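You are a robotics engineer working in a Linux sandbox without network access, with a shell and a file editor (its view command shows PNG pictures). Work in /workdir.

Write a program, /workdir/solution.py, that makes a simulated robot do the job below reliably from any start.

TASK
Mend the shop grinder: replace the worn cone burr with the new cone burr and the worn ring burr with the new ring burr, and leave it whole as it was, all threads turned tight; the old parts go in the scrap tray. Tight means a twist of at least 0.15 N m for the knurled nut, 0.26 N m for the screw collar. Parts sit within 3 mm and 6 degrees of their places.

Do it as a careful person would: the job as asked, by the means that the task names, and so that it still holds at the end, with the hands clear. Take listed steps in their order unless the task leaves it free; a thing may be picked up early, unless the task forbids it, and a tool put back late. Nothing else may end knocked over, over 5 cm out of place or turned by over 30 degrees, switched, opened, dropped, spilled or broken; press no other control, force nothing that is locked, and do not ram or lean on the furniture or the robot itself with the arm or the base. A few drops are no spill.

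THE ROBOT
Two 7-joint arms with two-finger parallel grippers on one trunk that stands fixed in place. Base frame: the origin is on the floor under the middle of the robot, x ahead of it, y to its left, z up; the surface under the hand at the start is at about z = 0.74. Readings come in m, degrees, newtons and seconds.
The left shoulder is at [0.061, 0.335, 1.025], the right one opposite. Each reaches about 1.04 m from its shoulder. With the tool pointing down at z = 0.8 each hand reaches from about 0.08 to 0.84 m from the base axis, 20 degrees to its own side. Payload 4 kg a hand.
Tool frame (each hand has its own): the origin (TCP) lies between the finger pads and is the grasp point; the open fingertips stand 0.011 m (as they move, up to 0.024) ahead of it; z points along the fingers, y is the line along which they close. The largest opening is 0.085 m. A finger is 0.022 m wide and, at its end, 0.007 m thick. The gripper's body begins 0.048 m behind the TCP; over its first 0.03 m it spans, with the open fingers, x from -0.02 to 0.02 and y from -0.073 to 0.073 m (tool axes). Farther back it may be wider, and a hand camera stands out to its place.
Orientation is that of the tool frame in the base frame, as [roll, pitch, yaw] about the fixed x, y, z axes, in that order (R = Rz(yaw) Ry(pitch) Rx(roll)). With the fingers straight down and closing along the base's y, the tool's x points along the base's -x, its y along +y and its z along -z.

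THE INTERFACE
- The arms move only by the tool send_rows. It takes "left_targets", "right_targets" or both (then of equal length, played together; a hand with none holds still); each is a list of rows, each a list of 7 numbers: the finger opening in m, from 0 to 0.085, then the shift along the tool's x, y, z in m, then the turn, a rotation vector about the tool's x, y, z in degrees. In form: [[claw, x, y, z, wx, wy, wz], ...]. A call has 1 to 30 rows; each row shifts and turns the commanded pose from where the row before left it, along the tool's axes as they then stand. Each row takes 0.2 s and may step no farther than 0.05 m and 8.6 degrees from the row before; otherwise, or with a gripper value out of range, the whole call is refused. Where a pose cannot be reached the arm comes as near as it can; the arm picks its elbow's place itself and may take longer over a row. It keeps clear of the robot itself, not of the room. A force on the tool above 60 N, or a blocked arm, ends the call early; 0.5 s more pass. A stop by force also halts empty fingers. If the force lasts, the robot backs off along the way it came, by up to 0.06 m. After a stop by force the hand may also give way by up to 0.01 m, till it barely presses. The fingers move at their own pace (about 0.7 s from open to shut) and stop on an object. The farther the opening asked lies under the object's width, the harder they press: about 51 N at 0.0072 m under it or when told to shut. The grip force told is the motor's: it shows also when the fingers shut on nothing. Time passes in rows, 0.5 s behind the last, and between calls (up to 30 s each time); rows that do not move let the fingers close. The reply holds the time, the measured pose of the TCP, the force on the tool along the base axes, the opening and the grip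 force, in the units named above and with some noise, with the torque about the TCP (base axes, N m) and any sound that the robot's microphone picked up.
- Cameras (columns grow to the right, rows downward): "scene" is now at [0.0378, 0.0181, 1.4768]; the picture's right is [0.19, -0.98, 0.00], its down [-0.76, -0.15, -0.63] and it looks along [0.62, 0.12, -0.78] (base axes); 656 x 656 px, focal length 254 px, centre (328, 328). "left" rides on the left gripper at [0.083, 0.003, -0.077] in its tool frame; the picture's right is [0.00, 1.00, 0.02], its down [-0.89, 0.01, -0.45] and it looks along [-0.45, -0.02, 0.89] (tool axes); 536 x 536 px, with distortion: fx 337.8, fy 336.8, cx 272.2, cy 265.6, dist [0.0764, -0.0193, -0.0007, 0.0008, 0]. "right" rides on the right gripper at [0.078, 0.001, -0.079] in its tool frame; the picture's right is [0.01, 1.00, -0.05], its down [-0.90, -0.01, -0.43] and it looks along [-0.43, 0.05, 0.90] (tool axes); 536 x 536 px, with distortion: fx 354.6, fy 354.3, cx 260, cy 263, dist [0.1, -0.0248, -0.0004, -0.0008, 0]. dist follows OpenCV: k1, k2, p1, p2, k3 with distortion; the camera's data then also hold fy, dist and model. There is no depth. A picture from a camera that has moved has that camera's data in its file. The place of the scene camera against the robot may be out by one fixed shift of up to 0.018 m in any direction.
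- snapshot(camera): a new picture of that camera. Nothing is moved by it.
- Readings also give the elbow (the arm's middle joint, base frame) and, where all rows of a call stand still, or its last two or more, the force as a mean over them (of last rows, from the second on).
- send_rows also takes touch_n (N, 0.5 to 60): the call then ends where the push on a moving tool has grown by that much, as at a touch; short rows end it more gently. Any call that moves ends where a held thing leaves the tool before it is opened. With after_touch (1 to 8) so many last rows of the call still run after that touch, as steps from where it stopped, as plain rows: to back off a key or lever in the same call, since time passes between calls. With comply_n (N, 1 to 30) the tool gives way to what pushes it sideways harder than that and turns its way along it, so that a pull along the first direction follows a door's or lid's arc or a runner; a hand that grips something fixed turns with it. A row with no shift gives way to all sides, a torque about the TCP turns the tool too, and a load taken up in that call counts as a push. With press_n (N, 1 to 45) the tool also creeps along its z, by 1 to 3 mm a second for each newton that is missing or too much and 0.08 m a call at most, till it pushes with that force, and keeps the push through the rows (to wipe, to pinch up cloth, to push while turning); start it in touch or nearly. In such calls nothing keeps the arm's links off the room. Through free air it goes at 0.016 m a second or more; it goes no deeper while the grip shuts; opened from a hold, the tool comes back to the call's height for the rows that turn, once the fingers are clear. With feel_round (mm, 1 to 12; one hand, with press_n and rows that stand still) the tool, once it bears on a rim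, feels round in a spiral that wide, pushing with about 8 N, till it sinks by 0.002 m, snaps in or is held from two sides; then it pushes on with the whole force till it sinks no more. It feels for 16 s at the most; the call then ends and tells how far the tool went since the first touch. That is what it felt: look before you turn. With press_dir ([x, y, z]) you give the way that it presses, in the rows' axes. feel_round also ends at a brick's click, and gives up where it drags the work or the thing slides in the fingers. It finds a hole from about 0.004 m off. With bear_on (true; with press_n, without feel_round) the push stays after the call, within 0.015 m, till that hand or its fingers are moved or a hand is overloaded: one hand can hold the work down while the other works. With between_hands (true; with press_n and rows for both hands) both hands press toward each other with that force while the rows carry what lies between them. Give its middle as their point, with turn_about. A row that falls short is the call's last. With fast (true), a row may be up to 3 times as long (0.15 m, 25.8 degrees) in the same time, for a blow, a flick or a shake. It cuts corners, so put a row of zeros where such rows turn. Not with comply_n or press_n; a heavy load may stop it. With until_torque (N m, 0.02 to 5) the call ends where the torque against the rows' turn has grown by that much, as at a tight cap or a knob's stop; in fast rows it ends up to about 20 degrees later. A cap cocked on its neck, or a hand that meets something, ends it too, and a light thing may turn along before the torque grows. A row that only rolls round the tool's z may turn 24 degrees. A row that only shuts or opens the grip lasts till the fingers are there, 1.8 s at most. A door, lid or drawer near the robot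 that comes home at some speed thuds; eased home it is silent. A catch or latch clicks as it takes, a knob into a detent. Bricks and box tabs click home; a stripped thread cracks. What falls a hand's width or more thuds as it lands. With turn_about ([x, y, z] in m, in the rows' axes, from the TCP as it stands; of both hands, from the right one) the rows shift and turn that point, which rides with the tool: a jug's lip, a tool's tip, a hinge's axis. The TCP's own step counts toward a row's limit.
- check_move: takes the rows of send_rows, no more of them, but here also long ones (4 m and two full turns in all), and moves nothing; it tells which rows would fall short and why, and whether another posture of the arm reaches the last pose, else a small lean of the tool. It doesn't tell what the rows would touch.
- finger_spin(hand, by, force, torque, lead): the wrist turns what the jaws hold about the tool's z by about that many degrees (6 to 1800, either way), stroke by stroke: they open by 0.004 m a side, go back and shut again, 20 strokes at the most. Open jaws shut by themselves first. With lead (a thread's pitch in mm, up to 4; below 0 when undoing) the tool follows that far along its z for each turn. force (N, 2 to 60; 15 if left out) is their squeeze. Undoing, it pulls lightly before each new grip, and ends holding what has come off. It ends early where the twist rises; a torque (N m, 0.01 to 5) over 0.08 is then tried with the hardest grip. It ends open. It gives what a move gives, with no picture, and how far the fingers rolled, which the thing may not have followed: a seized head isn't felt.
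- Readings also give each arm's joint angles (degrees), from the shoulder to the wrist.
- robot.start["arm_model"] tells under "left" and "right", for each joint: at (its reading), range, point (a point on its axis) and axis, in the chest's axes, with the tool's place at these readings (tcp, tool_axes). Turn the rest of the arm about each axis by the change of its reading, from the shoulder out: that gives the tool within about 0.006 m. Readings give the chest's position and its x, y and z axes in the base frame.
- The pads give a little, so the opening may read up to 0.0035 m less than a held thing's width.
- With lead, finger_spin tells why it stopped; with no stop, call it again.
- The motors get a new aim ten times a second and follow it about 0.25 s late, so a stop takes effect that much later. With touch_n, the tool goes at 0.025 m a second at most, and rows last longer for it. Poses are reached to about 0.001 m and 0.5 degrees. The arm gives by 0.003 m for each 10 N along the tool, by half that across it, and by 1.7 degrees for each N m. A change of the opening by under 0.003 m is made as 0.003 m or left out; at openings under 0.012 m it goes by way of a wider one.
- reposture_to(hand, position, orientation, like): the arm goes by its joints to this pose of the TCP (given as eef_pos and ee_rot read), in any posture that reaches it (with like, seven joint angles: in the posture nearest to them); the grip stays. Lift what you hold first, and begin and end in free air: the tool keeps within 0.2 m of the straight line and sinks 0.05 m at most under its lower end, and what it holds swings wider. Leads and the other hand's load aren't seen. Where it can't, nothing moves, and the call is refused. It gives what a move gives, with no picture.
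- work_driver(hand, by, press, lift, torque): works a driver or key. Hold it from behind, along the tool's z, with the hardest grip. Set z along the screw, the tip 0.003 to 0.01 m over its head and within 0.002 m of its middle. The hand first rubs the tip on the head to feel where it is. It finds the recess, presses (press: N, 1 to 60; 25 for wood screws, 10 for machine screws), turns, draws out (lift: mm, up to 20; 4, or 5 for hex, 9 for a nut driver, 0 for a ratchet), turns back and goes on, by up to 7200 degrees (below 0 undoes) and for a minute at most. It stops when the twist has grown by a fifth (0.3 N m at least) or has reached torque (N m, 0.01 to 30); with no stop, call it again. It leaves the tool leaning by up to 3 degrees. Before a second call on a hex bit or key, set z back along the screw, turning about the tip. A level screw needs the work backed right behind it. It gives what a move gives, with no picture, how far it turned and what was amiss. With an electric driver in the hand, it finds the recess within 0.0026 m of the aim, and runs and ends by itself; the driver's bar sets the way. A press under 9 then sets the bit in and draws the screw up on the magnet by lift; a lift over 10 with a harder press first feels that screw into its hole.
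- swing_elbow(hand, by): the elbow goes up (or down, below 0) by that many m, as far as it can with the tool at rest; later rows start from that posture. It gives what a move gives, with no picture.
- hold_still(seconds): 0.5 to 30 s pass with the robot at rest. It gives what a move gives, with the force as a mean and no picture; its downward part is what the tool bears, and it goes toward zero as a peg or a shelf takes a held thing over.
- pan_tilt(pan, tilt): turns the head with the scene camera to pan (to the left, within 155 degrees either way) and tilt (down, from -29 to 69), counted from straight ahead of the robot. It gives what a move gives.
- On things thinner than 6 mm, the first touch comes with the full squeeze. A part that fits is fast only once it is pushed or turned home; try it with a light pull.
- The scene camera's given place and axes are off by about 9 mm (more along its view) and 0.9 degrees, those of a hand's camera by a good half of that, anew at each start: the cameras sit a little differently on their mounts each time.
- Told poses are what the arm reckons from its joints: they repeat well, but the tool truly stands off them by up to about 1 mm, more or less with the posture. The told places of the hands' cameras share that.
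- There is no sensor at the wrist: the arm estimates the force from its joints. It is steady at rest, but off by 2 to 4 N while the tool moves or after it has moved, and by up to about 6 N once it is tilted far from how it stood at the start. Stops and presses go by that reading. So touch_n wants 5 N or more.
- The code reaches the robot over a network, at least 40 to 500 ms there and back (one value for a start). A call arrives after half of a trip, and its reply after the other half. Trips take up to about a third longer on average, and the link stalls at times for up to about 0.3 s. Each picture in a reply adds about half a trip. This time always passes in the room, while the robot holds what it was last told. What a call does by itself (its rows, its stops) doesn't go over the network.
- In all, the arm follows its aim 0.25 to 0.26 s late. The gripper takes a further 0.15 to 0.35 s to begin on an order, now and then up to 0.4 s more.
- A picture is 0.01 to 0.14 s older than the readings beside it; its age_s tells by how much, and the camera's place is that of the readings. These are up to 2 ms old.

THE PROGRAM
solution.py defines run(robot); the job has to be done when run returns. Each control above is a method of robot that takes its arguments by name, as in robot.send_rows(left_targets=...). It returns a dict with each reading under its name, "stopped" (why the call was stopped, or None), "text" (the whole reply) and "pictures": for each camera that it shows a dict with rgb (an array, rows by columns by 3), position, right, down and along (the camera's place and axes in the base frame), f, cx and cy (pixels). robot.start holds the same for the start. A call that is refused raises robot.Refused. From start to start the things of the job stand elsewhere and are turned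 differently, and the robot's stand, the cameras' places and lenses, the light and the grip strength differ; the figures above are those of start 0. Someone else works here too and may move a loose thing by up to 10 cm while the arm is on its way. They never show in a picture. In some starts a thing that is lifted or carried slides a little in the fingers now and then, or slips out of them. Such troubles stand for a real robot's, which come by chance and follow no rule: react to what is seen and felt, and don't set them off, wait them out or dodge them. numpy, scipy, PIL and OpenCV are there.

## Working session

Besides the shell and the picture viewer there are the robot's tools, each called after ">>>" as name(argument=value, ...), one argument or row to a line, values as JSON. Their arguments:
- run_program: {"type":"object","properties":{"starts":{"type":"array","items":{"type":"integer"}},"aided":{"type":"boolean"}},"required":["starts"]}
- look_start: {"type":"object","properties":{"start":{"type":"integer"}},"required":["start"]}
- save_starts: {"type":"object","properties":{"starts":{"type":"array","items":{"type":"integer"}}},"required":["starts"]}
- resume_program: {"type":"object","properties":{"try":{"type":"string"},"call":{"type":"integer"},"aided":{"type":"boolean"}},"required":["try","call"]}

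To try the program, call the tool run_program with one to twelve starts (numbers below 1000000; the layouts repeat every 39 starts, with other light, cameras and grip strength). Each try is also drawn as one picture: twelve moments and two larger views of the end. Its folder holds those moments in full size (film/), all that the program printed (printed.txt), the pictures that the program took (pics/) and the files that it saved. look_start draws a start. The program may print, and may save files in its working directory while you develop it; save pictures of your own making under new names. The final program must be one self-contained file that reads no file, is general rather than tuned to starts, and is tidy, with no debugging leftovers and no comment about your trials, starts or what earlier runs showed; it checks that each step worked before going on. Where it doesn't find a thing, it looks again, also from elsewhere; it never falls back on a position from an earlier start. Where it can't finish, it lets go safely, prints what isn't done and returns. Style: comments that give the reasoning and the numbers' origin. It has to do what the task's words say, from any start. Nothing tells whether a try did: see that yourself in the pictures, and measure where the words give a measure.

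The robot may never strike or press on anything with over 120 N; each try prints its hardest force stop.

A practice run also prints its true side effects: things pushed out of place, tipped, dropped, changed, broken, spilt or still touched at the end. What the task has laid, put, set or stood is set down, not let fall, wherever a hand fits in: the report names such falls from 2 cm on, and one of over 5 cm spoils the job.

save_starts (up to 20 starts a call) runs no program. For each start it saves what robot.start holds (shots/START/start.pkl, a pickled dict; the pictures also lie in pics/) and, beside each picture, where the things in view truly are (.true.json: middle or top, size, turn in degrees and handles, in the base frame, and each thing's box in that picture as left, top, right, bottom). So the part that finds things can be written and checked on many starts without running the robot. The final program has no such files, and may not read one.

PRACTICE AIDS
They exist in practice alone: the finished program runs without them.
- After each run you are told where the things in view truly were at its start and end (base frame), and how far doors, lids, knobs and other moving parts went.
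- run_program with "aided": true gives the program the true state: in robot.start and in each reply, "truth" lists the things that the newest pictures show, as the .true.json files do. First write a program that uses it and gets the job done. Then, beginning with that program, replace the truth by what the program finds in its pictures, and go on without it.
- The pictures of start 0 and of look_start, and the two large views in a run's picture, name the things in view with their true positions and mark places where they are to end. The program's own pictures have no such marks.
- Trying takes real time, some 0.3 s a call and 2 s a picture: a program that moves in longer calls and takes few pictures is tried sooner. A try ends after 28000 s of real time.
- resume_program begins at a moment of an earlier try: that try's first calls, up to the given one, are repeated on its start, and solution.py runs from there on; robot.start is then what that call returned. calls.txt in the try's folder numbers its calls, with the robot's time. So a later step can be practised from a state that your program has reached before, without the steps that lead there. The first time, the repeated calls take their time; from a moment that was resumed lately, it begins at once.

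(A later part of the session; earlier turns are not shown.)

```bash
cd /workdir && cat dev/src/10_view.py dev/src/20_find.py dev/src/25_round.py
```

```text
import cv2
import numpy as np
from scipy import ndimage
from scipy.optimize import least_squares
from scipy.spatial.transform import Rotation

MM = 0.001
UP = np.array([0.0, 0.0, 1.0])


def at(xy, z):
    return np.array([xy[0], xy[1], z], float)


def bearing(degrees):
    """Level unit vector that points this many degrees left of the base's x."""
    return np.array([np.cos(np.radians(degrees)), np.sin(np.radians(degrees)), 0.0])


def wrap(degrees, period=360.0):
    return (degrees + period / 2) % period - period / 2


def turn(vector):
    """Rotation matrix of a rotation vector in degrees."""
    return Rotation.from_rotvec(vector, degrees=True).as_matrix()


def rim(centre, radius, angles):
    """Points of a level circle."""
    return centre + np.multiply.outer(radius, np.stack([np.cos(angles), np.sin(angles), 0 * angles], -1))


class Grid:
    """Square cells on a level plane; the first index runs along x, the second along y."""

    def __init__(self, centre, half, cell):
        self.centre, self.cell = centre, cell
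        n = np.round(np.broadcast_to(half, 2) / cell).astype(int)
        self.corner = np.asarray(centre[:2]) - n * cell
        self.shape = tuple(2 * n + 1)
        self.xy = self.corner + cell * np.stack(np.indices(self.shape), -1)

    def widened(self, cells):
        return Grid(self.centre, (np.array(self.shape) // 2 + cells) * self.cell, self.cell)

    def points(self, z):
        return np.dstack([self.xy, np.full(self.shape, z)])

    def index(self, points):
        ij = np.round((np.asarray(points)[..., :2] - self.corner) / self.cell).astype(int)
        ij = np.clip(ij, 0, np.array(self.shape) - 1)
        return ij[..., 0], ij[..., 1]

    def best(self, score):
        ij = np.unravel_index(np.argmax(score), self.shape)
        return self.xy[ij], score[ij]


class View:
    """A picture with its camera.

    `mount` is how far the camera truly sits from its told place: a shift (m) and a turn (degrees)
    in its own axes. All views of one camera share the array, so a calibration corrects them all.
    """

    def __init__(self, picture, mount=np.zeros(6)):
        self.told_place = np.asarray(picture["position"], float)
        self.told_axes = np.array([picture["right"], picture["down"], picture["along"]], float).T
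        self.focal = np.array([picture["f"], picture.get("fy", picture["f"])], float)
        self.middle = np.array([picture["cx"], picture["cy"]], float)
        self.dist = np.asarray(picture.get("dist", np.zeros(5)), float)
        self.mount = mount
        self.smooth = cv2.GaussianBlur(np.asarray(picture["rgb"], np.float32), (0, 0), 0.7)
        # Differences of the colours' logarithm do not depend on exposure or colour cast.
        self.tone = np.log(self.smooth + 12)

    @property
    def place(self):
        return self.told_place + self.told_axes @ self.mount[:3]

    @property
    def axes(self):
        return self.told_axes @ turn(self.mount[3:])

    def project(self, points):
        """Pixels of points; those behind the camera or far outside its lens land off the picture."""
        q = (np.asarray(points) - self.place) @ self.axes
        depth = np.maximum(q[..., 2], 1e-3)
        x, y = q[..., 0] / depth, q[..., 1] / depth
        r2 = x * x + y * y
        k1, k2, p1, p2, k3 = self.dist
        gain = 1 + r2 * (k1 + r2 * (k2 + r2 * k3))
        u = x * gain + 2 * p1 * x * y + p2 * (r2 + 2 * x * x)
        v = y * gain + 2 * p2 * x * y + p1 * (r2 + 2 * y * y)
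        pixels = np.stack([u, v], -1) * self.focal + self.middle
        return np.where((r2 < 3)[..., None], pixels, -99.0)

    def rays(self, pixels):
        """Directions of pixels in the camera's own axes."""
        lens = np.array([[self.focal[0], 0, self.middle[0]], [0, self.focal[1], self.middle[1]], [0, 0, 1]])
        flat = cv2.undistortPoints(np.asarray(pixels, float).reshape(-1, 1, 2), lens, self.dist)[:, 0]
        return np.column_stack([flat, np.ones(len(flat))])

    def hit(self, rays, z):
        """Where rays meet the level plane at height z."""
        place, rays = self.place, rays @ self.axes.T
        return place + rays * ((z - place[2]) / rays[:, 2:])

    def grain(self, point):
        """Size of a pixel at a point."""
        return np.linalg.norm(point - self.place) / self.focal[0]

    def sample(self, image, points):
        """Values of an image of this view at a 2-d array of points, and which of them it shows."""
        pixels = self.project(points).astype(np.float32)
        shown = np.all((pixels > 1) & (pixels < np.array(image.shape[1::-1]) - 2), -1)
        return cv2.remap(image, pixels, None, cv2.INTER_LINEAR, borderMode=cv2.BORDER_REPLICATE), shown

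    def edges(self, grid, z):
        """Edges on a level plane, as complex numbers of length up to 1 with twice the edge's angle.

        Doubling the angle makes light-to-dark and dark-to-light alike. Each edge counts against the
        strongest one beside it; steps of under 3 % a pixel are grain and soft shadow.
        """
        pixel = self.grain(at(grid.centre, z)) / grid.cell
        tone, shown = self.sample(self.tone, grid.points(z))
        dx, dy = np.gradient(tone, axis=(0, 1))
        power = ndimage.maximum_filter((dx ** 2 + dy ** 2).mean(-1), 2 * int(pixel + 1) + 1)
        doubled = ((dx + 1j * dy) ** 2).mean(-1)
        return shown * doubled / np.sqrt((power + (0.03 / max(pixel, 1)) ** 2) * (np.abs(doubled) + 1e-9))

    def shade(self, points):
        """Median lightness and warmth (red over blue) at some points."""
        tone, shown = self.sample(self.tone, points.reshape(1, -1, 3))
        red, green, blue = np.median(tone[shown] if shown.any() else tone[0], 0)
        return np.array([(red + green + blue) / 3, red - blue])


TRAY_HEIGHT = 30 * MM


def find_grinder(view, table, centre, half):
    """Where the grinder's colours stack up: a tan knob amid a dark disc, high over a green body."""
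    grid = Grid(centre, half, 3 * MM)

    def layer(height, blur):
        tone, shown = view.sample(view.tone, grid.points(table + height))
        return *cv2.split(cv2.GaussianBlur(tone, (0, 0), blur)), shown

    def around(values):
        """Sorted values 38 mm out: clear of the knob and inside the lid's rim."""
        steps = np.round(rim(0, 38 * MM / grid.cell, np.arange(12) * np.pi / 6)[:, :2]).astype(int)
        return np.sort([np.roll(values, step, (0, 1)) for step in steps], 0)

    red, green, blue, shown = layer(270 * MM, 1.2)
    lid_red, lid_green, lid_blue, _ = layer(256 * MM, 1.2)
    body_red, body_green, _, _ = layer(90 * MM, 2)
    score = np.minimum.reduce([2 * ndimage.maximum_filter(body_green - body_red, 21) - 2 * around(lid_green - lid_red)[6],
                               red - around(lid_red)[-3],
                               red - blue - around(lid_red - lid_blue)[-3],
                               2 * (green - blue - around(lid_green - lid_blue)[-3]),
                               3 * (red - green - around(lid_red - lid_green)[-3])])
    return grid.best(np.where(shown, score, -1))


def find_box(views, centre, nearest, farthest):
    """A level rectangle around a point: the bearings of its four sides and how far off they lie."""
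    grid = Grid(centre, 1.5 * farthest, farthest / 80)
    edges = sum(view.edges(grid, centre[2]) for view in views)
    bearings = np.arange(0, 360, 0.5)
    offsets = np.arange(nearest, farthest, grid.cell)
    along = np.linspace(-nearest, nearest, 31)[:, None]
    lines = np.array([(edges[grid.index(centre + offsets[:, None, None] * bearing(side) + along * bearing(side + 90))]
                       * np.exp(-2j * np.radians(side))).real.mean(1) for side in bearings])
    fit = ndimage.gaussian_filter1d(lines.max(1).reshape(4, -1).sum(0), 4, mode="wrap")
    sides = np.argmax(fit) + len(fit) * np.arange(4)
    return bearings[sides], offsets[lines[sides].argmax(1)]


def find_tray(view, centre):
    """Middle and lengthwise direction of the red tray if the view shows all of it, else None."""
    grid = Grid(centre, 0.3, 2 * MM)
    tone, shown = view.sample(view.tone, grid.points(centre[2] + TRAY_HEIGHT))
    redness = cv2.GaussianBlur(tone[..., 0] - tone[..., 1], (0, 0), 1)
    red = shown & (redness > 0.45 + np.median(view.tone[..., 0] - view.tone[..., 1]))
    inside = ndimage.binary_erosion(shown, iterations=2)
    red = ndimage.binary_opening(ndimage.binary_fill_holes(red), iterations=3)
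    for contour in cv2.findContours(np.uint8(red), cv2.RETR_EXTERNAL, cv2.CHAIN_APPROX_NONE)[0]:
        cells = contour[:, 0, ::-1]
        middle, size, angle = cv2.minAreaRect(np.float32(cells))
        short, long = np.sort(size) * grid.cell
        filled = cv2.contourArea(contour) > 0.88 * size[0] * size[1]
        if filled and inside[tuple(cells.T)].all() and 0.09 < short < 0.135 and 0.125 < long < 0.18:
            return at(grid.corner + grid.cell * np.array(middle), centre[2]), bearing(angle + 90 * np.argmax(size))
    return None


class Round:
    """An upright round part, known by its level rims.

    `rims` are (radius, height over the foot) in mm at scale 1; `bore` is the radius of a hole in
    the top. Of the rims only the stretches that bound the part in a picture are used.
    """

    def __init__(self, rims, bore=None, foot=None, scale=1.0):
        self.rims, self.bore = np.array(rims) * MM, bore and bore * MM
        self.foot, self.scale = foot, scale
        self.traces = []

    @property
    def top(self):
        return self.foot + UP * self.scale * self.rims[:, 1].max()

    def outline(self, view):
        """Radius, height and angles of each stretch of rim that should show as an edge."""
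        angles = np.arange(72) * np.pi / 36
        eye = (view.place - self.foot) / self.scale
        stretches = [(self.bore, self.rims[:, 1].max(), angles[::2])] if self.bore else []
        for radius, height in self.rims:
            points = rim(UP * height, radius, angles)
            clear = np.ones(len(angles), bool)
            for other, level in self.rims[self.rims[:, 1] != height]:
                crossing = points + (eye - points) * (level - height) / (eye[2] - height)
                clear &= np.hypot(crossing[:, 0], crossing[:, 1]) > other
            if clear.any():
                stretches.append((radius, height, angles[clear]))
        return stretches

    def match(self, view, grid):
        """For each cell, the share of the outline that has an edge along it if the part stands there."""
        total, count = np.zeros(grid.shape), 0
        for radius, height, angles in self.outline(view):
            reach = int(radius * self.scale / grid.cell) + 1
            doubled = view.edges(grid.widened(reach), self.foot[2] + height * self.scale)
            cells = np.round(rim(0, radius * self.scale / grid.cell, angles)[:, :2]).astype(int) + reach
            for (i, j), angle in zip(cells, angles):
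                total += (doubled[i:i + grid.shape[0], j:j + grid.shape[1]] * complex(np.exp(-2j * angle))).real
            count += len(angles)
        return total / count

    def snap(self, views, half, cell=MM):
        """Shift sideways to where the views match best; returns how well they do."""
        grid = Grid(self.foot, half, cell)
        xy, score = grid.best(np.mean([self.match(view, grid) for view in views], 0))
        self.foot = at(xy, self.foot[2])
        return score

    def likeness(self, view, half):
        """The best match of this outline in any size: how good it is, and a Round of that size and place."""
        guesses = [Round(self.rims / MM, None, self.foot, scale) for scale in np.arange(0.85, 1.3, 0.02)]
        scores = [guess.snap([view], half) for guess in guesses]
        return max(scores), guesses[np.argmax(scores)]

    def trace(self, views, band):
        """Collect the strongest edge within `band` of each point of the outline."""
        self.traces = []
        for view in views:
            radii, heights, angles = np.concatenate(
                [np.broadcast_arrays(*stretch) for stretch in self.outline(view)], axis=1)
            grain = view.grain(self.top)
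            offsets = np.arange(-1, 1.001, 0.02) * max(band, 2 * grain)
            outward = rim(0, 1, angles)[:, None]
            points = self.foot + self.scale * (outward * radii[:, None, None] + UP * heights[:, None, None])
            points = points + outward * offsets[:, None]
            inner, shown = view.sample(view.smooth, points - outward * grain * 0.7)
            outer, _ = view.sample(view.smooth, points + outward * grain * 0.7)
            step = ndimage.gaussian_filter1d(np.linalg.norm(outer - inner, axis=-1), 0.4 * grain / np.diff(offsets)[0])
            peak = step.argmax(1)
            good = shown.all(1) & (peak > 3) & (peak < len(offsets) - 4) & (step.max(1) > 6)
            if good.any():
                rays = view.rays(view.project(points[good, peak[good]]))
                self.traces.append((view, rays, radii[good], heights[good], len(good)))

    def misfits(self):
        """How far the traced points lie off the outline, in pixels, view by view."""
        out = []
        for view, rays, radii, heights, _ in self.traces:
            off = view.hit(rays, self.foot[2] + self.scale * heights[:, None]) - self.foot
            out.append((np.hypot(off[:, 0], off[:, 1]) - self.scale * radii) / view.grain(self.top))
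        return out

    def support(self):
        """Share of the outline that was found in its place, view by view."""
        return [np.sum(np.abs(misfit) < 0.8) / trace[-1] for misfit, trace in zip(self.misfits(), self.traces)]


def adjust(parts, views, bands, height_doubt, scale_doubt, mount=None):
    """Fit the parts' places and sizes to their edges in the views, and with them the camera's mount."""
    begin = np.concatenate([[*part.foot, part.scale] for part in parts])
    doubt = np.tile([0.02, 0.02, height_doubt, scale_doubt], len(parts))
    steps = np.zeros(len(begin))
    if mount is not None:
        # The task puts the hand cameras about 5 mm (more along the view) and half a degree off.
        begin, doubt = np.append(begin, np.zeros(6)), np.append(doubt, [4 * MM, 4 * MM, 10 * MM, 0.5, 0.5, 0.5])
        steps = np.append(steps, mount / doubt[-6:])

    def misfits(steps):
        values = begin + steps * doubt
        for index, part in enumerate(parts):
            part.foot, part.scale = values[4 * index:4 * index + 3], values[4 * index + 3]
        if mount is not None:
            mount[:] = values[-6:]
        off = np.concatenate([[0.0]] + [misfit for part in parts for misfit in part.misfits()])
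        # Stray edges are let go of smoothly; neighbouring points err alike, so they count for less.
        return np.append(off / np.sqrt(1 + (off / 0.7) ** 2), steps)

    for band in bands:
        for part in parts if band else []:
            part.trace(views, band)
        steps = least_squares(misfits, steps, diff_step=None, max_nfev=25).x
        misfits(steps)
```

```bash
cd /workdir && cat dev/src/27_part.py dev/src/30_bench.py; cat dev/wrap.py; cat dev/build.sh; cat dev/ed.py; cat dev/sum.py; cat dev/lg.sh
```

```text
# The parts in the order in which they come off, in mm for a grinder of nominal size, as measured with
# the robot's cameras and jaws. After the rims and the bore come: the greatest radius; the height; the
# foot's height over the table when seated; how far above its seat the part begins to engage; the width
# in the jaws; and how high over the foot the fingertips go, which keeps them off the part below.
KINDS = {
    "lid": ([(51.4, 6.5), (51.4, 9.7)], None, 52, 31, 236, 7, 24, 16),
    "hopper": ([(50, 86)], 46.5, 50, 86, 156, 8, 3.3, 61),
    "collar": ([(30, 0), (30, 18), (25.6, 48)], 21, 30, 48, 116, 8, 51.3, 29),
    "ring burr": ([(22.8, 22)], 18.6, 23, 22, 115, 6, 45.9, 11),
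    "nut": ([(10.4, 0), (10.4, 16.5)], 3, 11, 16.5, 147, 13, 20.4, 4),
    "spacer": ([(9.5, 0), (9.5, 8)], 3.2, 10, 8, 139, 21, 18.9, 1.8),
    "cone burr": ([(11.2, 23.5)], None, 15, 24, 115, 45, 21.9, 12.6),
}
# Pitch (mm), and the twist that the task calls tight (N m).
THREADS = {"nut": (1.0, 0.15), "collar": (0.75, 0.26)}
THREAD_LENGTH = 4.7 * MM


def tips_ahead(opening):
    """The fingers swing on links, so their tips come forward from 11 to 24 mm as they shut."""
    return np.sqrt(0.0571 ** 2 - (opening / 2 - 0.0054) ** 2) - 0.0324


class Part(Round):
    """A part of the grinder; `yaw` is how far it is turned from the way it sits in the grinder."""

    def __init__(self, kind, axis, scale, state=""):
        super().__init__(*KINDS[kind][:2])
        self.kind, self.name = kind, f"{state} {kind}".strip()
        self.yaw = 0.0
        self.home = self.thread = None   # of a screwed part: how high it sat, and how far it was unscrewed
        self.resize(scale)
        self.foot = axis + UP * self.seat

    def resize(self, scale):
        self.scale = scale
        self.radius, self.height, self.seat, self.entry, self.width, tips = np.array(KINDS[self.kind][2:]) * MM * scale
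        # The point of the part's axis that is level with the pads, and where that lies in the tool's
        # frame. The hopper is wider than the jaws open, so it is taken by its wall.
        self.waist = tips + 5 * MM
        beside = 47.8 * MM * scale if self.kind == "hopper" else 0.0
        self.in_jaws = np.array([0, beside, tips_ahead(self.width) - 5 * MM])
        self.opening = self.width + 16 * MM


TALLEST = 0.3   # over the table: the grinder, the leaflets and bottles all end below this


def disc(size):
    return cv2.getStructuringElement(cv2.MORPH_ELLIPSE, (size, size))


def bare_ground(view, axis):
    """Masks of the pixels that show the bare table, and the table or its mat; `axis` is the grinder's foot."""
    light = view.tone.mean(-1)
    tint = cv2.GaussianBlur(view.tone - light[..., None], (0, 0), 1.8)
    slope = cv2.GaussianBlur(np.hypot(*np.gradient(cv2.GaussianBlur(light, (0, 0), 0.8))), (0, 0), 1.0)
    rays = view.rays(np.dstack(np.indices(light.shape)[::-1]))

    def from_axis(height):
        return np.linalg.norm((view.hit(rays, axis[2] + height) - axis)[:, :2], axis=1).reshape(light.shape)

    # The lid is as grey and even as the table. The table is what is so all around the grinder,
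    # and lighter than the fingers.
    slope[from_axis(0.255) < 0.065] = 1
    near = (from_axis(0) < 0.26) & (slope < 0.02) & (np.linalg.norm(tint, axis=-1) < 0.3)
    if near.sum() < 3000:
        return np.zeros((2, *light.shape), bool)
    near &= light > np.percentile(light[near], 80) - 0.4
    tint, light = tint - np.median(tint[near], 0), light - np.median(light[near])
    even = (slope < np.clip(3.2 * np.median(slope[near]), 0.011, 0.022)) & (light < 0.3)
    grey = even & (light > -0.5) & (np.linalg.norm(tint, axis=-1) < 0.09)
    green = even & (light > -0.95) & (np.linalg.norm(tint - [-0.05, 0.065, -0.015], axis=-1) < 0.06)

    # Of a glass little shows but the thin dark line of its rim, so all below such a line is left out.
    lines = (cv2.morphologyEx(light, cv2.MORPH_BLACKHAT, disc(7)) > 0.25) & (cv2.dilate(np.uint8(grey), disc(13)) > 0)
    lines = rays[wide_patches(lines, 60).ravel()]
    glass = np.zeros(light.shape, np.uint8)
    for top in view.hit(lines, axis[2] + 0.1):
        ends = view.project([top, at(top, axis[2])]).astype(int)
        cv2.line(glass, ends[0].tolist(), ends[1].tolist(), 1)

    table, mat = (cv2.morphologyEx(np.uint8(mask > glass), cv2.MORPH_OPEN, disc(11)) for mask in (grey, green))
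    table = ndimage.binary_propagation(near & wide_patches(table, 9000), mask=table)
    return table, table | wide_patches(mat, 2500)


def wide_patches(mask, area):
    labels, _ = ndimage.label(mask, np.ones((3, 3)))
    return (labels > 0) & (np.bincount(labels.ravel()) > area)[labels]


def carve(views, grid, axis):
    """Greatest height that things can have over each cell: wherever a view sees the ground, its ray is free."""
    heights = np.full(grid.shape, TALLEST)
    on_table = np.zeros(grid.shape, bool)
    for view in views:
        table, ground = np.uint8(bare_ground(view, axis))
        on_table |= np.logical_and(*view.sample(table, grid.points(axis[2])))
        for level in np.arange(0, TALLEST, 0.01):
            free = np.logical_and(*view.sample(ground, grid.points(axis[2] + level)))
            heights[free] = np.minimum(heights[free], level)
    return heights, on_table


class Bench:
    """What stands on the table: a map of heights for all that stays put, and the parts as cylinders."""

    def __init__(self, views, axis, back, tray, parts):
        self.axis, self.parts = axis, parts
        self.grid = Grid(axis + [0.02, -0.05, 0], [0.38, 0.48], 4 * MM)
        self.heights, self.bare = carve(views, self.grid, axis)
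        ahead, aside = self.offsets(axis, back)
        # Beyond the table stand walls, except in front of it.
        self.heights[ahead < np.percentile(ahead[self.bare], 1) + 0.015] = 0
        # Carving overrates the things that are known better: the burrs, the tray, and the grinder's
        # plate with its tabs, its spout, body and shaft.
        for part in parts:
            self.heights[self.distances(part.foot) < part.radius + 0.014] = 0
        self.heights[self.under(tray, 0.014)] = 0
        self.heights[(np.abs(ahead + 0.02) < 0.1) & (np.abs(aside) < 0.095)] = 0
        self.heights[(np.abs(ahead + 0.02) < 0.085) & (np.abs(aside) < 0.07)] = 0.012
        self.heights[(np.abs(ahead + 0.05) < 0.055) & (np.abs(aside) < 0.016)] = 0.115
        self.heights[self.distances(axis) < 0.058] = 0.125
        self.heights[self.distances(axis) < 0.008] = 0.172
        self.set_tray(tray)

    def offsets(self, middle, direction):
        return np.moveaxis((self.grid.points(0) - middle) @ np.transpose([direction, np.cross(UP, direction)]), -1, 0)

    def distances(self, point):
        return np.linalg.norm(self.grid.xy - point[:2], axis=-1)

    def under(self, tray, margin=0.0):
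        along, across = np.abs(self.offsets(*tray))
        return (along < 0.075 + margin) & (across < 0.055 + margin)

    def set_tray(self, tray):
        self.tray = tray
        heights = np.where(self.under(tray), TRAY_HEIGHT, self.heights)
        levels = np.arange(0, TALLEST + 0.1, self.grid.cell)
        self.room = ndimage.distance_transform_edt(heights[..., None] <= levels, self.grid.cell)

    def gap(self, balls, but=None):
        """Least distance from some balls (x, y, z, radius) to anything on the table but one part."""
        points = balls[:, :3]
        levels = np.clip(np.round((points[:, 2] - self.axis[2]) / self.grid.cell), 0, self.room.shape[2] - 1)
        gaps = self.room[(*self.grid.index(points), levels.astype(int))]
        for part in self.parts:
            if part is not but:
                off = points - part.foot
                beyond = [np.hypot(off[:, 0], off[:, 1]) - part.radius, off[:, 2] - part.height]
                gaps = np.minimum(gaps, np.hypot(*np.maximum(beyond, 0)))
        return (gaps - balls[:, 3]).min()

    def spots(self, part, shoulder, reach):
        """Bare places for a part, the best first: near the grinder, with room for the hand around."""
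        bare = self.bare & ~self.under(self.tray)
        slack = [ndimage.distance_transform_edt(bare, self.grid.cell) - part.radius - 0.02,
                 self.room[..., int(0.1 / self.grid.cell)] - 0.09,
                 2 * (reach - self.distances(shoulder))]
        for other in self.parts:
            if other is not part:
                wanted = 0.025 + 0.6 * max(part.height, other.height)
                slack.append((self.distances(other.foot) - part.radius - other.radius - wanted) / 3)
        score = 20 * np.minimum(np.min(slack, 0), 0) - self.distances(self.axis)
        for _ in range(30):
            xy, _ = self.grid.best(score)
            score[self.distances(xy) < 0.02] = -np.inf
            yield at(xy, self.axis[2])


# ---- development wrapper ----
import pickle as _pickle, builtins as _b, traceback as _tb, time as _time
_log = open('log.txt', 'w')
def dev(*a): _b.print(*[round(float(x), 4) if isinstance(x, (float, np.floating)) else np.round(x, 2) if isinstance(x, list) else x for x in a], file=_log, flush=True)
def print(*a): dev('PRINT', *a); _b.print(*a)
class _Proxy:
    def __init__(s, r):
        s.r = r; s.start = r.start; s.Refused = r.Refused; s.n = 0; s.last = {}; s.truth = {}
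        s.f = open('replies.pkl', 'wb'); s.keep('start', {}, r.start)
    def keep(s, name, kw, d):
        e = dict(d); e['pictures'] = {c: {k: v for k, v in p.items() if k != 'rgb'} for c, p in (d.get('pictures') or {}).items()}
        _pickle.dump((name, kw, e), s.f); s.f.flush()
        o = {k: v for k, v in kw.items() if 'targets' not in k}
        rows = kw.get('left_targets')
        if 'left_eef_pos' in d and name != 'snapshot':
            extra = [l for l in d['text'].split('\n') if l and not l.startswith(('left_', 'right_', 'chest', 'head', 'clock', 'left joints allow', 'right joints allow', 'stops so far')) and l != d.get('stopped')]
            dev(f"  {s.n} {name[:4]} n={len(rows) if rows else ''} c={round(rows[0][0]*1000,1) if rows else ''} {o or ''} t={d['clock']} p={d['left_eef_pos']} r={d['left_ee_rot']} w={d['left_gripper_width']} g={d['left_grip_force']} F={d['left_contact_force']} T={d['left_wrist_torque']} q3={d['left_joint angles'][2]} {(d.get('stopped') or '')[:70]} {extra or ''}".replace(', ', ' '))
        else: dev(f"  {s.n} {name} {o}")
        for t in d.get('truth') or []:
            if 'centre' not in t: continue
            s.truth[t['name']] = t
            line = f"{t['name']} {t.get('centre', t.get('top'))} yaw {t['yaw']} tilt {t.get('tilt')} {t.get('foot_top_z')}"
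            if s.last.get(t['name']) != line: dev('        =', line)
            s.last[t['name']] = line
    def __getattr__(s, name):
        def call(**kw):
            d = getattr(s.r, name)(**kw); s.n += 1; s.keep(name, kw, d); return d
        return call
_run = run
def run(robot):
    t = _time.time()
    try: _run(_Proxy(robot))
    except Exception: dev(_tb.format_exc()); raise
    finally: dev('real', _time.strftime('%H:%M:%S', _time.gmtime(t)), round(_time.time() - t), 'cpu', round(_time.process_time()))
np.set_printoptions(precision=4, suppress=True, linewidth=200)
_NAMES = {'lid': 'hopper lid', 'hopper': 'bean hopper', 'collar': 'screw collar', 'nut': 'knurled nut', 'spacer': 'spacer ring'}
def versus(m, part):
    t = m.robot.truth.get(_NAMES.get(part.name, part.name))
    dev('VS', part.name, part.foot, np.round((part.foot - at(t['centre'], t['foot_top_z'][0])) / MM, 1) if t else '')
def dump(name, *a): _pickle.dump(a, open(name + '.pkl', 'wb'))
def perview(face, views):
    out = []
    for v in views:
        p = Round(face.rims / MM, face.bore and face.bore / MM, face.foot, face.scale); adjust([p], [v], [1.5 * MM, MM], 1e-5, 0.01)
        out.append(np.round((p.foot - face.foot)[:2] / MM, 2))
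    dev('perview', *out)
def inhand(m):
    arm, part = m.arm, m.held; v = arm.look(); foot = arm.place + arm.axes @ m.hold
    p = Round(part.rims[-1:] / MM, part.bore and part.bore / MM, foot, part.scale)
    s = p.snap([v], 6 * MM, 0.5 * MM); adjust([p], [v], [MM, MM], 1e-5, 0.03)
    dev('INHAND', part.name, round(s, 2), np.round((p.foot - foot) @ arm.axes / MM, 2), 'size', round(p.scale / part.scale, 3), np.round(p.support(), 2), 'hold', np.round(m.hold / MM, 1))
#!/bin/bash
# dev/build.sh [final]
cd /workdir
if [ "$1" = final ]; then cat dev/src/*.py | grep -v '#dev$' > solution.py; else cat dev/src/*.py dev/wrap.py $1 > solution.py; fi
python -m py_compile solution.py && wc -l solution.py; rm -rf __pycache__
import re
def sub(f, old, new):
    p='/workdir/dev/src/'+f; s=open(p).read(); assert s.count(old)==1,(s.count(old),old); open(p,'w').write(s.replace(old,new))
def method(f, name, new):
    """replace a def (top level or method) by new text"""
    p='/workdir/dev/src/'+f; s=open(p).read()
    m=re.search(r'^( *)def '+name+r'\(',s,re.M); assert m,name
    ind=m.group(1); e=re.compile(r'\n+(?= {0,%d}\S)|\n*\Z'%len(ind)).search(s,m.end())
    open(p,'w').write(s[:m.start()]+new.strip('\n')+s[e.start():])
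import sys,glob,re,numpy as np
def nums(s): return [float(x) for x in re.findall(r'-?\d+\.?\d*(?:e-?\d+)?',s)]
for r in sorted(sum([glob.glob(f'runs/{a}*') for a in sys.argv[1:]],[])):
    out=[]
    for l in open(r+'/log.txt'):
        m=re.match(r'(INHAND|set|seat) ([a-z ]+)',l)
        if m:
            n=nums(l); name=''.join(w[:3] if w not in('new','worn') else w[0] for w in m.group(2).split() if w!='burr')
            if m.group(1)=='INHAND': out.append(f"{name}({n[1]:.1f},{n[2]:.1f})" if not (out and out[-1].startswith(name+'(')) else f"({n[1]:.1f},{n[2]:.1f})")
            else: out.append(f"z{n[-1]:.1f}")
        elif l.startswith('PRINT') or 'left the tool' in l or 'leant' in l or 'out of reach' in l: out.append('!!'+l.strip()[-90:])
    print(r[5:],' '.join(out))
#!/bin/bash
# lg.sh run from-pattern nlines
grep -v "= scrap tray" runs/$1/log.txt | grep -m1 -A$3 -B${4:-0} -E "$2" | sed -e 's/stopped in row/ROW/; s/(left hand): the//; s/        =/ =/' | cut -c1-${W:-190}
```

```bash
cd /workdir; ls; ls runs 2>/dev/null | tail -30; ls dev
```

```text
dev
pics
runs
shots
solution.py
start0
016_start29
016_start34
017_start0
017_start25
017_start29
017_start34
018_start12
018_start13
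018_start14
018_start15
018_start17
018_start21
018_start24
018_start28
018_start3
018_start31
018_start35
018_start38
019_start0
019_start25
019_start29
019_start34
020_start1
020_start14
020_start25
020_start28
020_start29
020_start31
020_start34
020_start38
build.sh
c1.py
data.py
ed.py
lay.py
lg.sh
lib0.py
mont.py
p1.py
p10.py
p2.py
p3.py
p4.py
p5.py
p6.py
p7.py
p8.py
p9.py
src
sum.py
t_cal.py
t_cal2.py
t_elbow.py
t_find.py
t_lay.py
t_lid.py
t_lid2.py
t_map.py
t_mask.py
t_moved.py
t_shape.py
t_stage.py
wrap.py
```

```bash
cd /workdir && python dev/sum.py 020; ls runs/020_start31; cat runs/020_start31/printed.txt | head -30; tail -12 runs/020_start31/log.txt | cut -c1-260
```

```text
020_start1 !!w 6 (row 6: joint 1 at its end (1 is at the shoulder); short by 0.012 m and 1.0 degrees)'] !!w 4 (row 4: joint 1 at its end (1 is at the shoulder); short by 0.002 m and 5.0 degrees)'] lid(0.2,-0.1) z0.3 hop(-0.4,-0.2) z0.3 col(0.4,0.1) !!pper arm leant on something up to 55 N' 'hardest press of base trunk or arm so far: 55 N'] !!pper arm leant on something up to 77 N' 'hardest press of base trunk or arm so far: 70 N'] !! was blocked (upper arm on something outside); the commanded pose is now the measured one.
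020_start14 lid(-0.1,0.4) z1.7 hop(0.5,1.2) z0.0 col(-0.5,0.3) z-0.6 wrin(0.3,0.3) z0.5 nut(-0.1,0.3) z0.1 spa(-0.9,0.4) z-0.6 wcon(-0.6,-0.0) z0.6 ncon(-0.9,0.1) z0.2 ncon(-0.0,0.1) (-0.1,-0.2) z0.9 spa(-0.2,0.1) (-0.0,0.1) z0.0 nut(-0.5,0.4) (-0.8,0.1) z1.4 nrin(-0.4,0.0) (-0.3,-0.1) z0.6 col(-0.5,0.4) (0.2,0.6) z0.7 hop(0.4,-0.4) (0.9,1.3) z-0.2 lid(0.1,0.4) (0.1,0.3) z0.0
020_start25 lid(-0.5,0.2) z1.6 hop(0.2,0.3) z0.5 col(-0.2,0.5) z-0.5 wrin(0.2,0.3) z0.4 nut(-0.1,0.2) z0.3 spa(-0.6,0.2) z-0.6 wcon(-0.9,0.2) z0.5 ncon(0.0,0.1) (-0.0,0.3) z1.0 spa(-0.3,0.5) (0.3,0.5) z0.2 nut(0.5,0.1) (0.2,0.7) z0.8 nrin(-0.2,0.5) z0.1 nrin(-0.1,0.4) (0.1,0.6) z0.6 col(-0.8,-0.1) (-1.5,0.1) z3.1 z3.2 z3.5 z-0.2 hop(-0.4,0.4) (-0.5,1.2) z0.4 lid(-0.6,0.0) (0.0,-0.1) z-0.3
020_start28 lid(-0.0,0.1) z0.6 hop(4.3,0.1) z0.6 col(0.0,-0.1) z-0.2 wrin(0.1,0.1) z1.8 nut(0.1,0.2) z0.7 spa(1.3,1.4) z-0.4 wcon(-0.6,0.1) z1.6 !!PRINT The grinder is not mended: the new cone burr is not to be found.
020_start29 lid(-0.2,0.6) z0.9 hop(-0.6,1.3) z-0.5 col(-0.8,0.0) z-0.6 wrin(-0.5,0.4) z0.0 nut(-0.6,-0.2) z0.3 spa(0.2,0.7) z-0.6 wcon(-1.1,0.5) z0.0 ncon(-0.2,-0.0) (-0.6,0.5) z0.7 spa(0.3,0.2) (0.4,0.6) z16.8 z17.6 z17.0 z-0.1 nut(-0.2,0.2) (-0.4,-0.1) z0.1 nrin(-1.2,0.5) (-1.1,0.6) z-0.4 col(-0.1,0.3) (-0.4,-0.0) z-0.1 hop(-1.1,1.2) (-1.1,1.3) z-0.4 lid(0.0,0.3) (-0.2,0.3) z0.1
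020_start31 lid(-0.6,-0.0) z1.7 hop(-1.4,0.3) z0.1 col(0.0,-0.5) z-0.6 wrin(-1.1,-0.3) z0.6 nut(-0.6,-0.8) z-2.3 spa(-0.3,-0.2) z-0.5 wcon(-1.4,-0.3) z0.1 ncon(-1.0,-0.5) z0.2 ncon(-1.1,0.1) (-0.8,-0.2) z0.8 spa(-0.2,-0.1) (-0.6,-0.3) z-0.1 nut(-2.7,-0.3) (-3.0,-0.5) z-2.3 nrin(-1.0,-0.6) (-0.9,-0.6) z0.5 col(-0.5,0.2) (-0.5,-0.5) z0.0 hop(-0.4,0.2) (1.1,-1.8) z0.3 lid(-0.2,-0.2) !! -0.05 0.2] q3=-5.2 stopped in row 4 (left hand): the held thing left the tool; the comman !!PRINT The grinder is not mended: the lid slipped out of the fingers.
020_start34 lid(0.1,0.0) z1.4 hop(-1.1,1.8) z0.4 col(-0.5,0.1) z-0.8 wrin(-0.7,0.0) z0.6 nut(-0.2,0.1) z0.5 spa(0.1,-0.1) z-0.7 wcon(-1.2,0.3) z0.5 ncon(-0.9,0.1) (-0.5,0.3) z0.5 spa(-0.8,-0.4) (-0.4,0.3) z-0.2 nut(0.3,-0.1) (-0.7,-0.1) z1.8 nrin(-0.4,0.1) (-0.7,-0.1) z0.6 col(-0.1,0.1) (-0.5,-0.2) z0.7 hop(-0.6,0.8) (-0.4,-0.4) z0.2 lid(-0.1,0.2) (0.2,-0.1) z-0.2
020_start38 lid(0.3,0.4) z0.5 hop(-0.7,0.1) z0.5 col(-0.8,-0.2) z0.2 wrin(-0.9,0.3) z1.1 nut(-0.9,0.0) z0.7 spa(-0.8,0.5) z-0.1 wcon(-1.1,0.3) z1.0 ncon(-1.4,0.2) (-1.8,0.4) z0.4 spa(-1.0,-0.1) (-0.3,-0.0) z-0.2 nut(-0.8,0.3) (0.2,-0.3) z2.2 nrin(-0.8,-0.3) (-1.3,-0.2) z0.1 col(-0.6,0.4) (-0.2,-0.0) z-0.2 hop(-0.8,1.0) (-0.3,0.4) z0.2 lid(-1.1,0.1) (0.6,-0.1) z-0.8
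bench.pkl
calls.txt
film
film.png
log.txt
pics
printed.txt
replies.pkl
solution.py
The grinder is not mended: the lid slipped out of the fingers.
grip lid -0.1
  776 send n=3 c=17.3  t=1407.3 p=[0.5266 -0.0472 0.7928] r=[179.6 0.0 -39.7] w=0.0252 g=93.8 F=[0.2 1.4 0.1] T=[-0.3 0.0 0.13] q3=-4.7  
        = hopper lid [0.527, -0.048, 0.768] yaw -113.0 tilt 0 [0.752, 0.785]
  777 send n=1 c=17.3  t=1408.1 p=[0.5266 -0.0471 0.7924] r=[179.6 0.0 -39.7] w=0.0252 g=93.8 F=[0.2 1.6 0.3] T=[-0.34 0.01 0.14] q3=-4.7  
        = hopper lid [0.527, -0.048, 0.768] yaw -113.0 tilt 0 [0.751, 0.784]
  778 snapshot {'camera': 'left'}
INHAND lid 0.52 [-0.24 -0.2  -0.  ] size 1.006 [0.67] hold [ 0.4 -0.1 41. ]
travel [0.6342 0.106  1.049 ] 179.875 0.0 level 0.317
  779 send n=9 c=17.3  t=1409.7 p=[0.5272 -0.0467 0.9023] r=[179.6 0.1 -39.7] w=0.0176 g=0.1 F=[0.6 1.4 0.4] T=[-0.42 -0.05 0.2] q3=-5.2 stopped in row 4 (left hand): the held thing left the tool; the comman 
        = hopper lid [0.528, -0.046, 0.748] yaw -113.0 tilt 0 [0.731, 0.765]
PRINT The grinder is not mended: the lid slipped out of the fingers.
real 11:48:15 1335 cpu 15
```

```bash
cd /workdir && cat dev/t_elbow.py dev/data.py dev/t_moved.py; ls runs/020_start25 runs/020_start25/film; head -c 1500 runs/020_start25/calls.txt
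```

```text
import sys,pickle,glob,numpy as np,cv2
def calls(run):
    out=[]; f=open(f'{run}/replies.pkl','rb')
    while True:
        try: out.append(pickle.load(f))
        except EOFError: return out
if __name__=='__main__':
    R=sorted(glob.glob(f'runs/{sys.argv[1]}*')); im=np.full((len(R)*130,1500,3),255,np.uint8)
    for k,r in enumerate(R):
        C=[d for n,_,d in calls(r) if 'left_elbow' in d]
        t=np.array([d['clock'] for d in C]); q=np.array([d['left_joint angles'] for d in C]); e=np.array([d['left_elbow'] for d in C])-[0.061,0.335,0]; p=np.array([d['left_eef_pos'] for d in C])-[0.061,0.335,0]
        side=(p[:,0]*e[:,1]-p[:,1]*e[:,0])/np.hypot(p[:,0],p[:,1])
        y0=k*130+65; cv2.line(im,(0,y0),(1500,y0),(200,200,200)); cv2.putText(im,r[5:],(0,y0-45),0,0.45,(0,0,0))
        cv2.polylines(im,[np.int32(np.c_[t,y0-side*350])],False,(0,0,255)); cv2.polylines(im,[np.int32(np.c_[t,y0-q[:,6]*0.15])],False,(255,150,0))
    cv2.imwrite('pics/a.png',im)
import pickle, glob, json, numpy as np
from PIL import Image
def load(run):
    """calls of a run: (name, kw, reply) with pictures filled in"""
    out=[]; f=open(f'runs/{run}/replies.pkl','rb')
    while True:
        try: out.append(pickle.load(f))
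        except EOFError: break
    files={c:sorted(glob.glob(f'runs/{run}/pics/*_{c}.png'),key=lambda p:int(p.split('/')[-1].split('_')[0])) for c in ('left','right','scene')}
    for name,kw,d in out:
        for c,p in d['pictures'].items():
            while files[c]:
                fn=files[c].pop(0); j=json.load(open(fn[:-4]+'.json'))
                if np.allclose(j['position'],p['position'],atol=2e-4): p['file']=fn; p['rgb']=np.array(Image.open(fn).convert('RGB')); break
    return out
def truths(calls):
    T={}
    for _,_,d in calls:
        for t in d.get('truth') or []:
            if 'centre' in t: T[t['name']]=t
    return T
import sys; sys.path.insert(0,'dev')
from t_elbow import *
for r in sorted(sum([glob.glob(f'runs/{a}*') for a in sys.argv[1:]],[])):
    C=calls(r); last={}; hand=None
    for i,(n,k,d) in enumerate(C):
        prev=hand; hand=np.array(d.get('left_eef_pos',hand))
        for t in d.get('truth') or []:
            if 'centre' not in t: continue
            c=np.array(t['centre']); o=last.get(t['name']); last[t['name']]=(c,i,t['yaw'])
            if o is not None and np.linalg.norm((c-o[0])[:2])>0.004 and c[2]<0.9 and abs(c[2]-o[0][2])<0.004 and d.get('left_grip_force',0)<5:
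                print(r[5:],t['name'],'call',o[1],'->',i,'t',d.get('clock'),'by',np.round(c-o[0],3)[:2],'yaw',t['yaw']-o[2],'hand from',np.round(prev-o[0],2),'to',np.round(hand-o[0],2))
runs/020_start25:
bench.pkl
calls.txt
film
film.png
log.txt
pics
printed.txt
replies.pkl
solution.py

runs/020_start25/film:
00_0s.png
01_42s.png
02_95s.png
03_134s.png
04_216s.png
05_310s.png
06_491s.png
07_687s.png
08_854s.png
09_1005s.png
10_1238s.png
11_1409s.png
1 3.1 s send_rows
2 3.2 s snapshot
3 5.7 s send_rows
4 9.7 s send_rows
5 11.5 s reposture_to
6 13.1 s send_rows
7 13.9 s send_rows
8 14.0 s snapshot
9 16.7 s send_rows
10 17.5 s send_rows
11 17.6 s snapshot
12 20.7 s send_rows
13 21.5 s send_rows
14 21.7 s snapshot
15 26.8 s send_rows
16 27.6 s send_rows
17 27.7 s snapshot
18 31.0 s send_rows
19 31.8 s send_rows
20 31.9 s snapshot
21 36.1 s send_rows
22 42.1 s send_rows
23 43.0 s send_rows
24 44.1 s send_rows
25 46.3 s send_rows
26 47.1 s send_rows
27 47.2 s snapshot
28 48.8 s send_rows
29 49.7 s send_rows
30 49.8 s snapshot
31 53.9 s send_rows
32 54.7 s send_rows
33 54.8 s snapshot
34 56.6 s send_rows
35 57.5 s send_rows
36 57.6 s snapshot
37 59.5 s send_rows
38 60.3 s send_rows
39 60.4 s snapshot
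40 63.4 s send_rows
41 64.9 s send_rows
42 65.0 s snapshot
43 67.4 s send_rows
44 68.2 s send_rows
45 68.3 s snapshot
46 75.9 s send_rows
47 77.2 s send_rows
48 78.8 s send_rows
49 79.6 s send_rows
50 80.6 s send_rows
51 81.6 s send_rows
52 83.0 s send_rows
53 85.0 s send_rows
54 86.6 s send_rows
55 88.2 s send_rows
56 89.0 s send_rows
57 89.1 s snapshot
58 91.3 s send_rows
59 93.1 s send_rows
60 94.7 s send_rows
61 96.8 s send_rows
62 97.6 s send_rows
63 98.6 s send_rows
64 99.4 s send_rows
65 101.5 s send_rows
66 102.3 s send_rows
67 103.3 s send_rows
68 104.9 s send_rows
69 107.3 s send_rows
70 109.1 s send_rows
71 111.3 s send_rows
72 112.2 s send_rows
73 113.2 s send_rows
74 114.0 s send_rows
75 115.4 s send_rows
76 116.8 s se
```

```bash
cd /workdir && for r in runs/020_start{14,25,29,31,34,38} runs/019_start0; do echo $r; grep -A1 "^inspect dz" $r/log.txt | grep VS | sed -e 's/VS //; s/\[[^]]*\] //' | tr -s ' ' | tr '\n' ';'; echo; grep -E "^(scale|top)" $r/log.txt | tr '\n' ';'; grep -c "^tray None" $r/log.txt; done; grep -E "^(turned|pull|top)|fing " runs/020_start38/log.txt | cut -c1-230 | tail -24
```

```text
runs/020_start14
new cone burr [-0.4 0.4 0.6];new cone burr [-0. 0.4 0.8];spacer [ 0.1 -0.3 0. ];nut [ 0. -0.2 0.8];new ring burr [-0.1 0.2 0.4];collar [0.4 0.1 1.1];hopper [-0.1 0.2 1.1];lid [-0.1 -0.1 0.7];
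scale 1.0832 1.0758 [0.6275 0.13   0.7384];top collar -1.1397;top nut -1.0908;top nut -1.0908;top collar -1.0397;0
runs/020_start25
new cone burr [ 0.1 -0. 1. ];spacer [-0.2 0.4 -0.2];nut [-0.1 -0.6 -0.3];new ring burr [0.4 0.1 0.3];new ring burr [ 0.1 -0.8 0.5];collar [ 0.5 -0.6 0.5];hopper [-0.1 -0.3 1.1];lid [ 0.8 -0.5 0.4];
scale 1.0685 1.0619 [0.6815 0.2292 0.7395];top collar -0.8886;top nut -1.2382;top nut -1.0382;top collar -0.8886;0
runs/020_start29
new cone burr [ 0.1 -1.3 -0.6];spacer [ 0.3 -1.3 -1.5];nut [-0.2 -1. -1.5];new ring burr [-0.4 -1.7 -1.1];collar [-0.4 -1.6 -1. ];hopper [ 1. -1.4 -0.1];lid [ 0.1 -1.4 -1.1];
scale 1.0216 1.0178 [0.6418 0.3526 0.7488];top collar 0.3434;top nut 0.1965;top nut 0.1965;top collar 0.2434;0
runs/020_start31
new cone burr [-0. 1.1 1.9];new cone burr [-0.4 0.6 1.9];new cone burr [-0.6 0.9 2.2];spacer [0.4 0.7 0.7];nut [-0.2 1.3 0.9];new ring burr [0.2 1.4 0.9];collar [-0.5 0.9 1.5];hopper [-0.5 0.5 2.3];lid [0.1 0.6 1.2];
scale 1.0618 1.0547 [0.6347 0.106  0.7317];top collar -0.4652;top nut -0.7637;top nut -0.7637;top collar -0.4652;0
runs/020_start34
new cone burr [0.2 0.3 0.1];spacer [ 0.4 -0.5 -0.4];nut [ 0.2 0.1 -0.1];new ring burr [ 0.2 0.2 -0.4];collar [0.4 0. 0.4];hopper [-0.3 -0.3 0.8];lid [ 0.1 0.1 -0.1];
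scale 1.0516 1.0457 [0.4505 0.4699 0.7368];top collar -0.4554;top nut -0.3915;top nut -0.5915;top collar -0.5554;0
runs/020_start38
new cone burr [-1.6 0.3 0.1];spacer [-1.3 0.6 -0.4];nut [-1.3 -0.7 0.6];new ring burr [-1.4 0.8 -0.4];collar [-0.9 0.6 0.3];hopper [-1.4 0.6 0.6];lid [-1.1 -0.8 0.1];
scale 1.0365 1.0343 [0.4634 0.2227 0.7481];top collar -0.0349;top nut -0.3923;top nut -0.2923;top collar -0.3349;0
runs/019_start0
new cone burr [-1.6 -0.2 -1.7];spacer [-1.6 0.2 -3.1];nut [-0.9 -0.4 -2. ];new ring burr [-1.7 0.3 -2.4];collar [-1.5 0.4 -1.7];hopper [-1.1 -0.1 -1.3];lid [-1.3 -0.5 -2. ];
scale 1.0071126802003594 1.0025167288326806 [0.5989 0.1053 0.7374];0
pull 0.0
pull 4.2
turned nut 0.75 of 7.5 depth 6.9 False
turned nut 1.5 of 7.5 depth 6.9 False
turned nut 2.25 of 7.5 depth 6.9 False
turned nut 3.0 of 7.5 depth 6.9 False
turned nut 3.75 of 7.5 depth 6.9 False
turned nut 4.5 of 7.5 depth 6.9 False
turned nut 5.25 of 7.5 depth 6.9 False
turned nut 6.0 of 7.5 depth 6.9 False
turned nut 6.75 of 7.5 depth 6.9 False
turned nut 7.04 of 7.5 depth 6.9 True
  535 fing n= c= {'hand': 'left' 'by': 80 'force': 40 'torque': 0.35 'lead': 1.0} t=1032.9 p=[0.4629 0.2225 0.9289] r=[-179.9 -0.1 13.9] w=0.0325 g=0.0 F=[0.3 -1.9 0.4] T=[0.34 0.04 0.0] q3=68.2 the twist at the wrist rose to the 
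top nut -0.2923
turned collar 0.56 of 4.5 depth 4.5 False
turned collar 1.13 of 4.5 depth 4.5 False
turned collar 1.69 of 4.5 depth 4.5 False
turned collar 2.25 of 4.5 depth 4.5 False
turned collar 2.81 of 4.5 depth 4.5 False
turned collar 3.38 of 4.5 depth 4.5 False
turned collar 3.94 of 4.5 depth 4.5 False
turned collar 4.32 of 4.5 depth 4.5 True
  672 fing n= c= {'hand': 'left' 'by': 80 'force': 40 'torque': 0.46 'lead': 0.75} t=1321.8 p=[0.4641 0.2228 0.9196] r=[179.8 0.0 16.8] w=0.0661 g=0.1 F=[1.3 -1.9 0.6] T=[0.38 0.03 0.1] q3=60.8 the twist at the wrist rose to the t
top collar -0.3349
```

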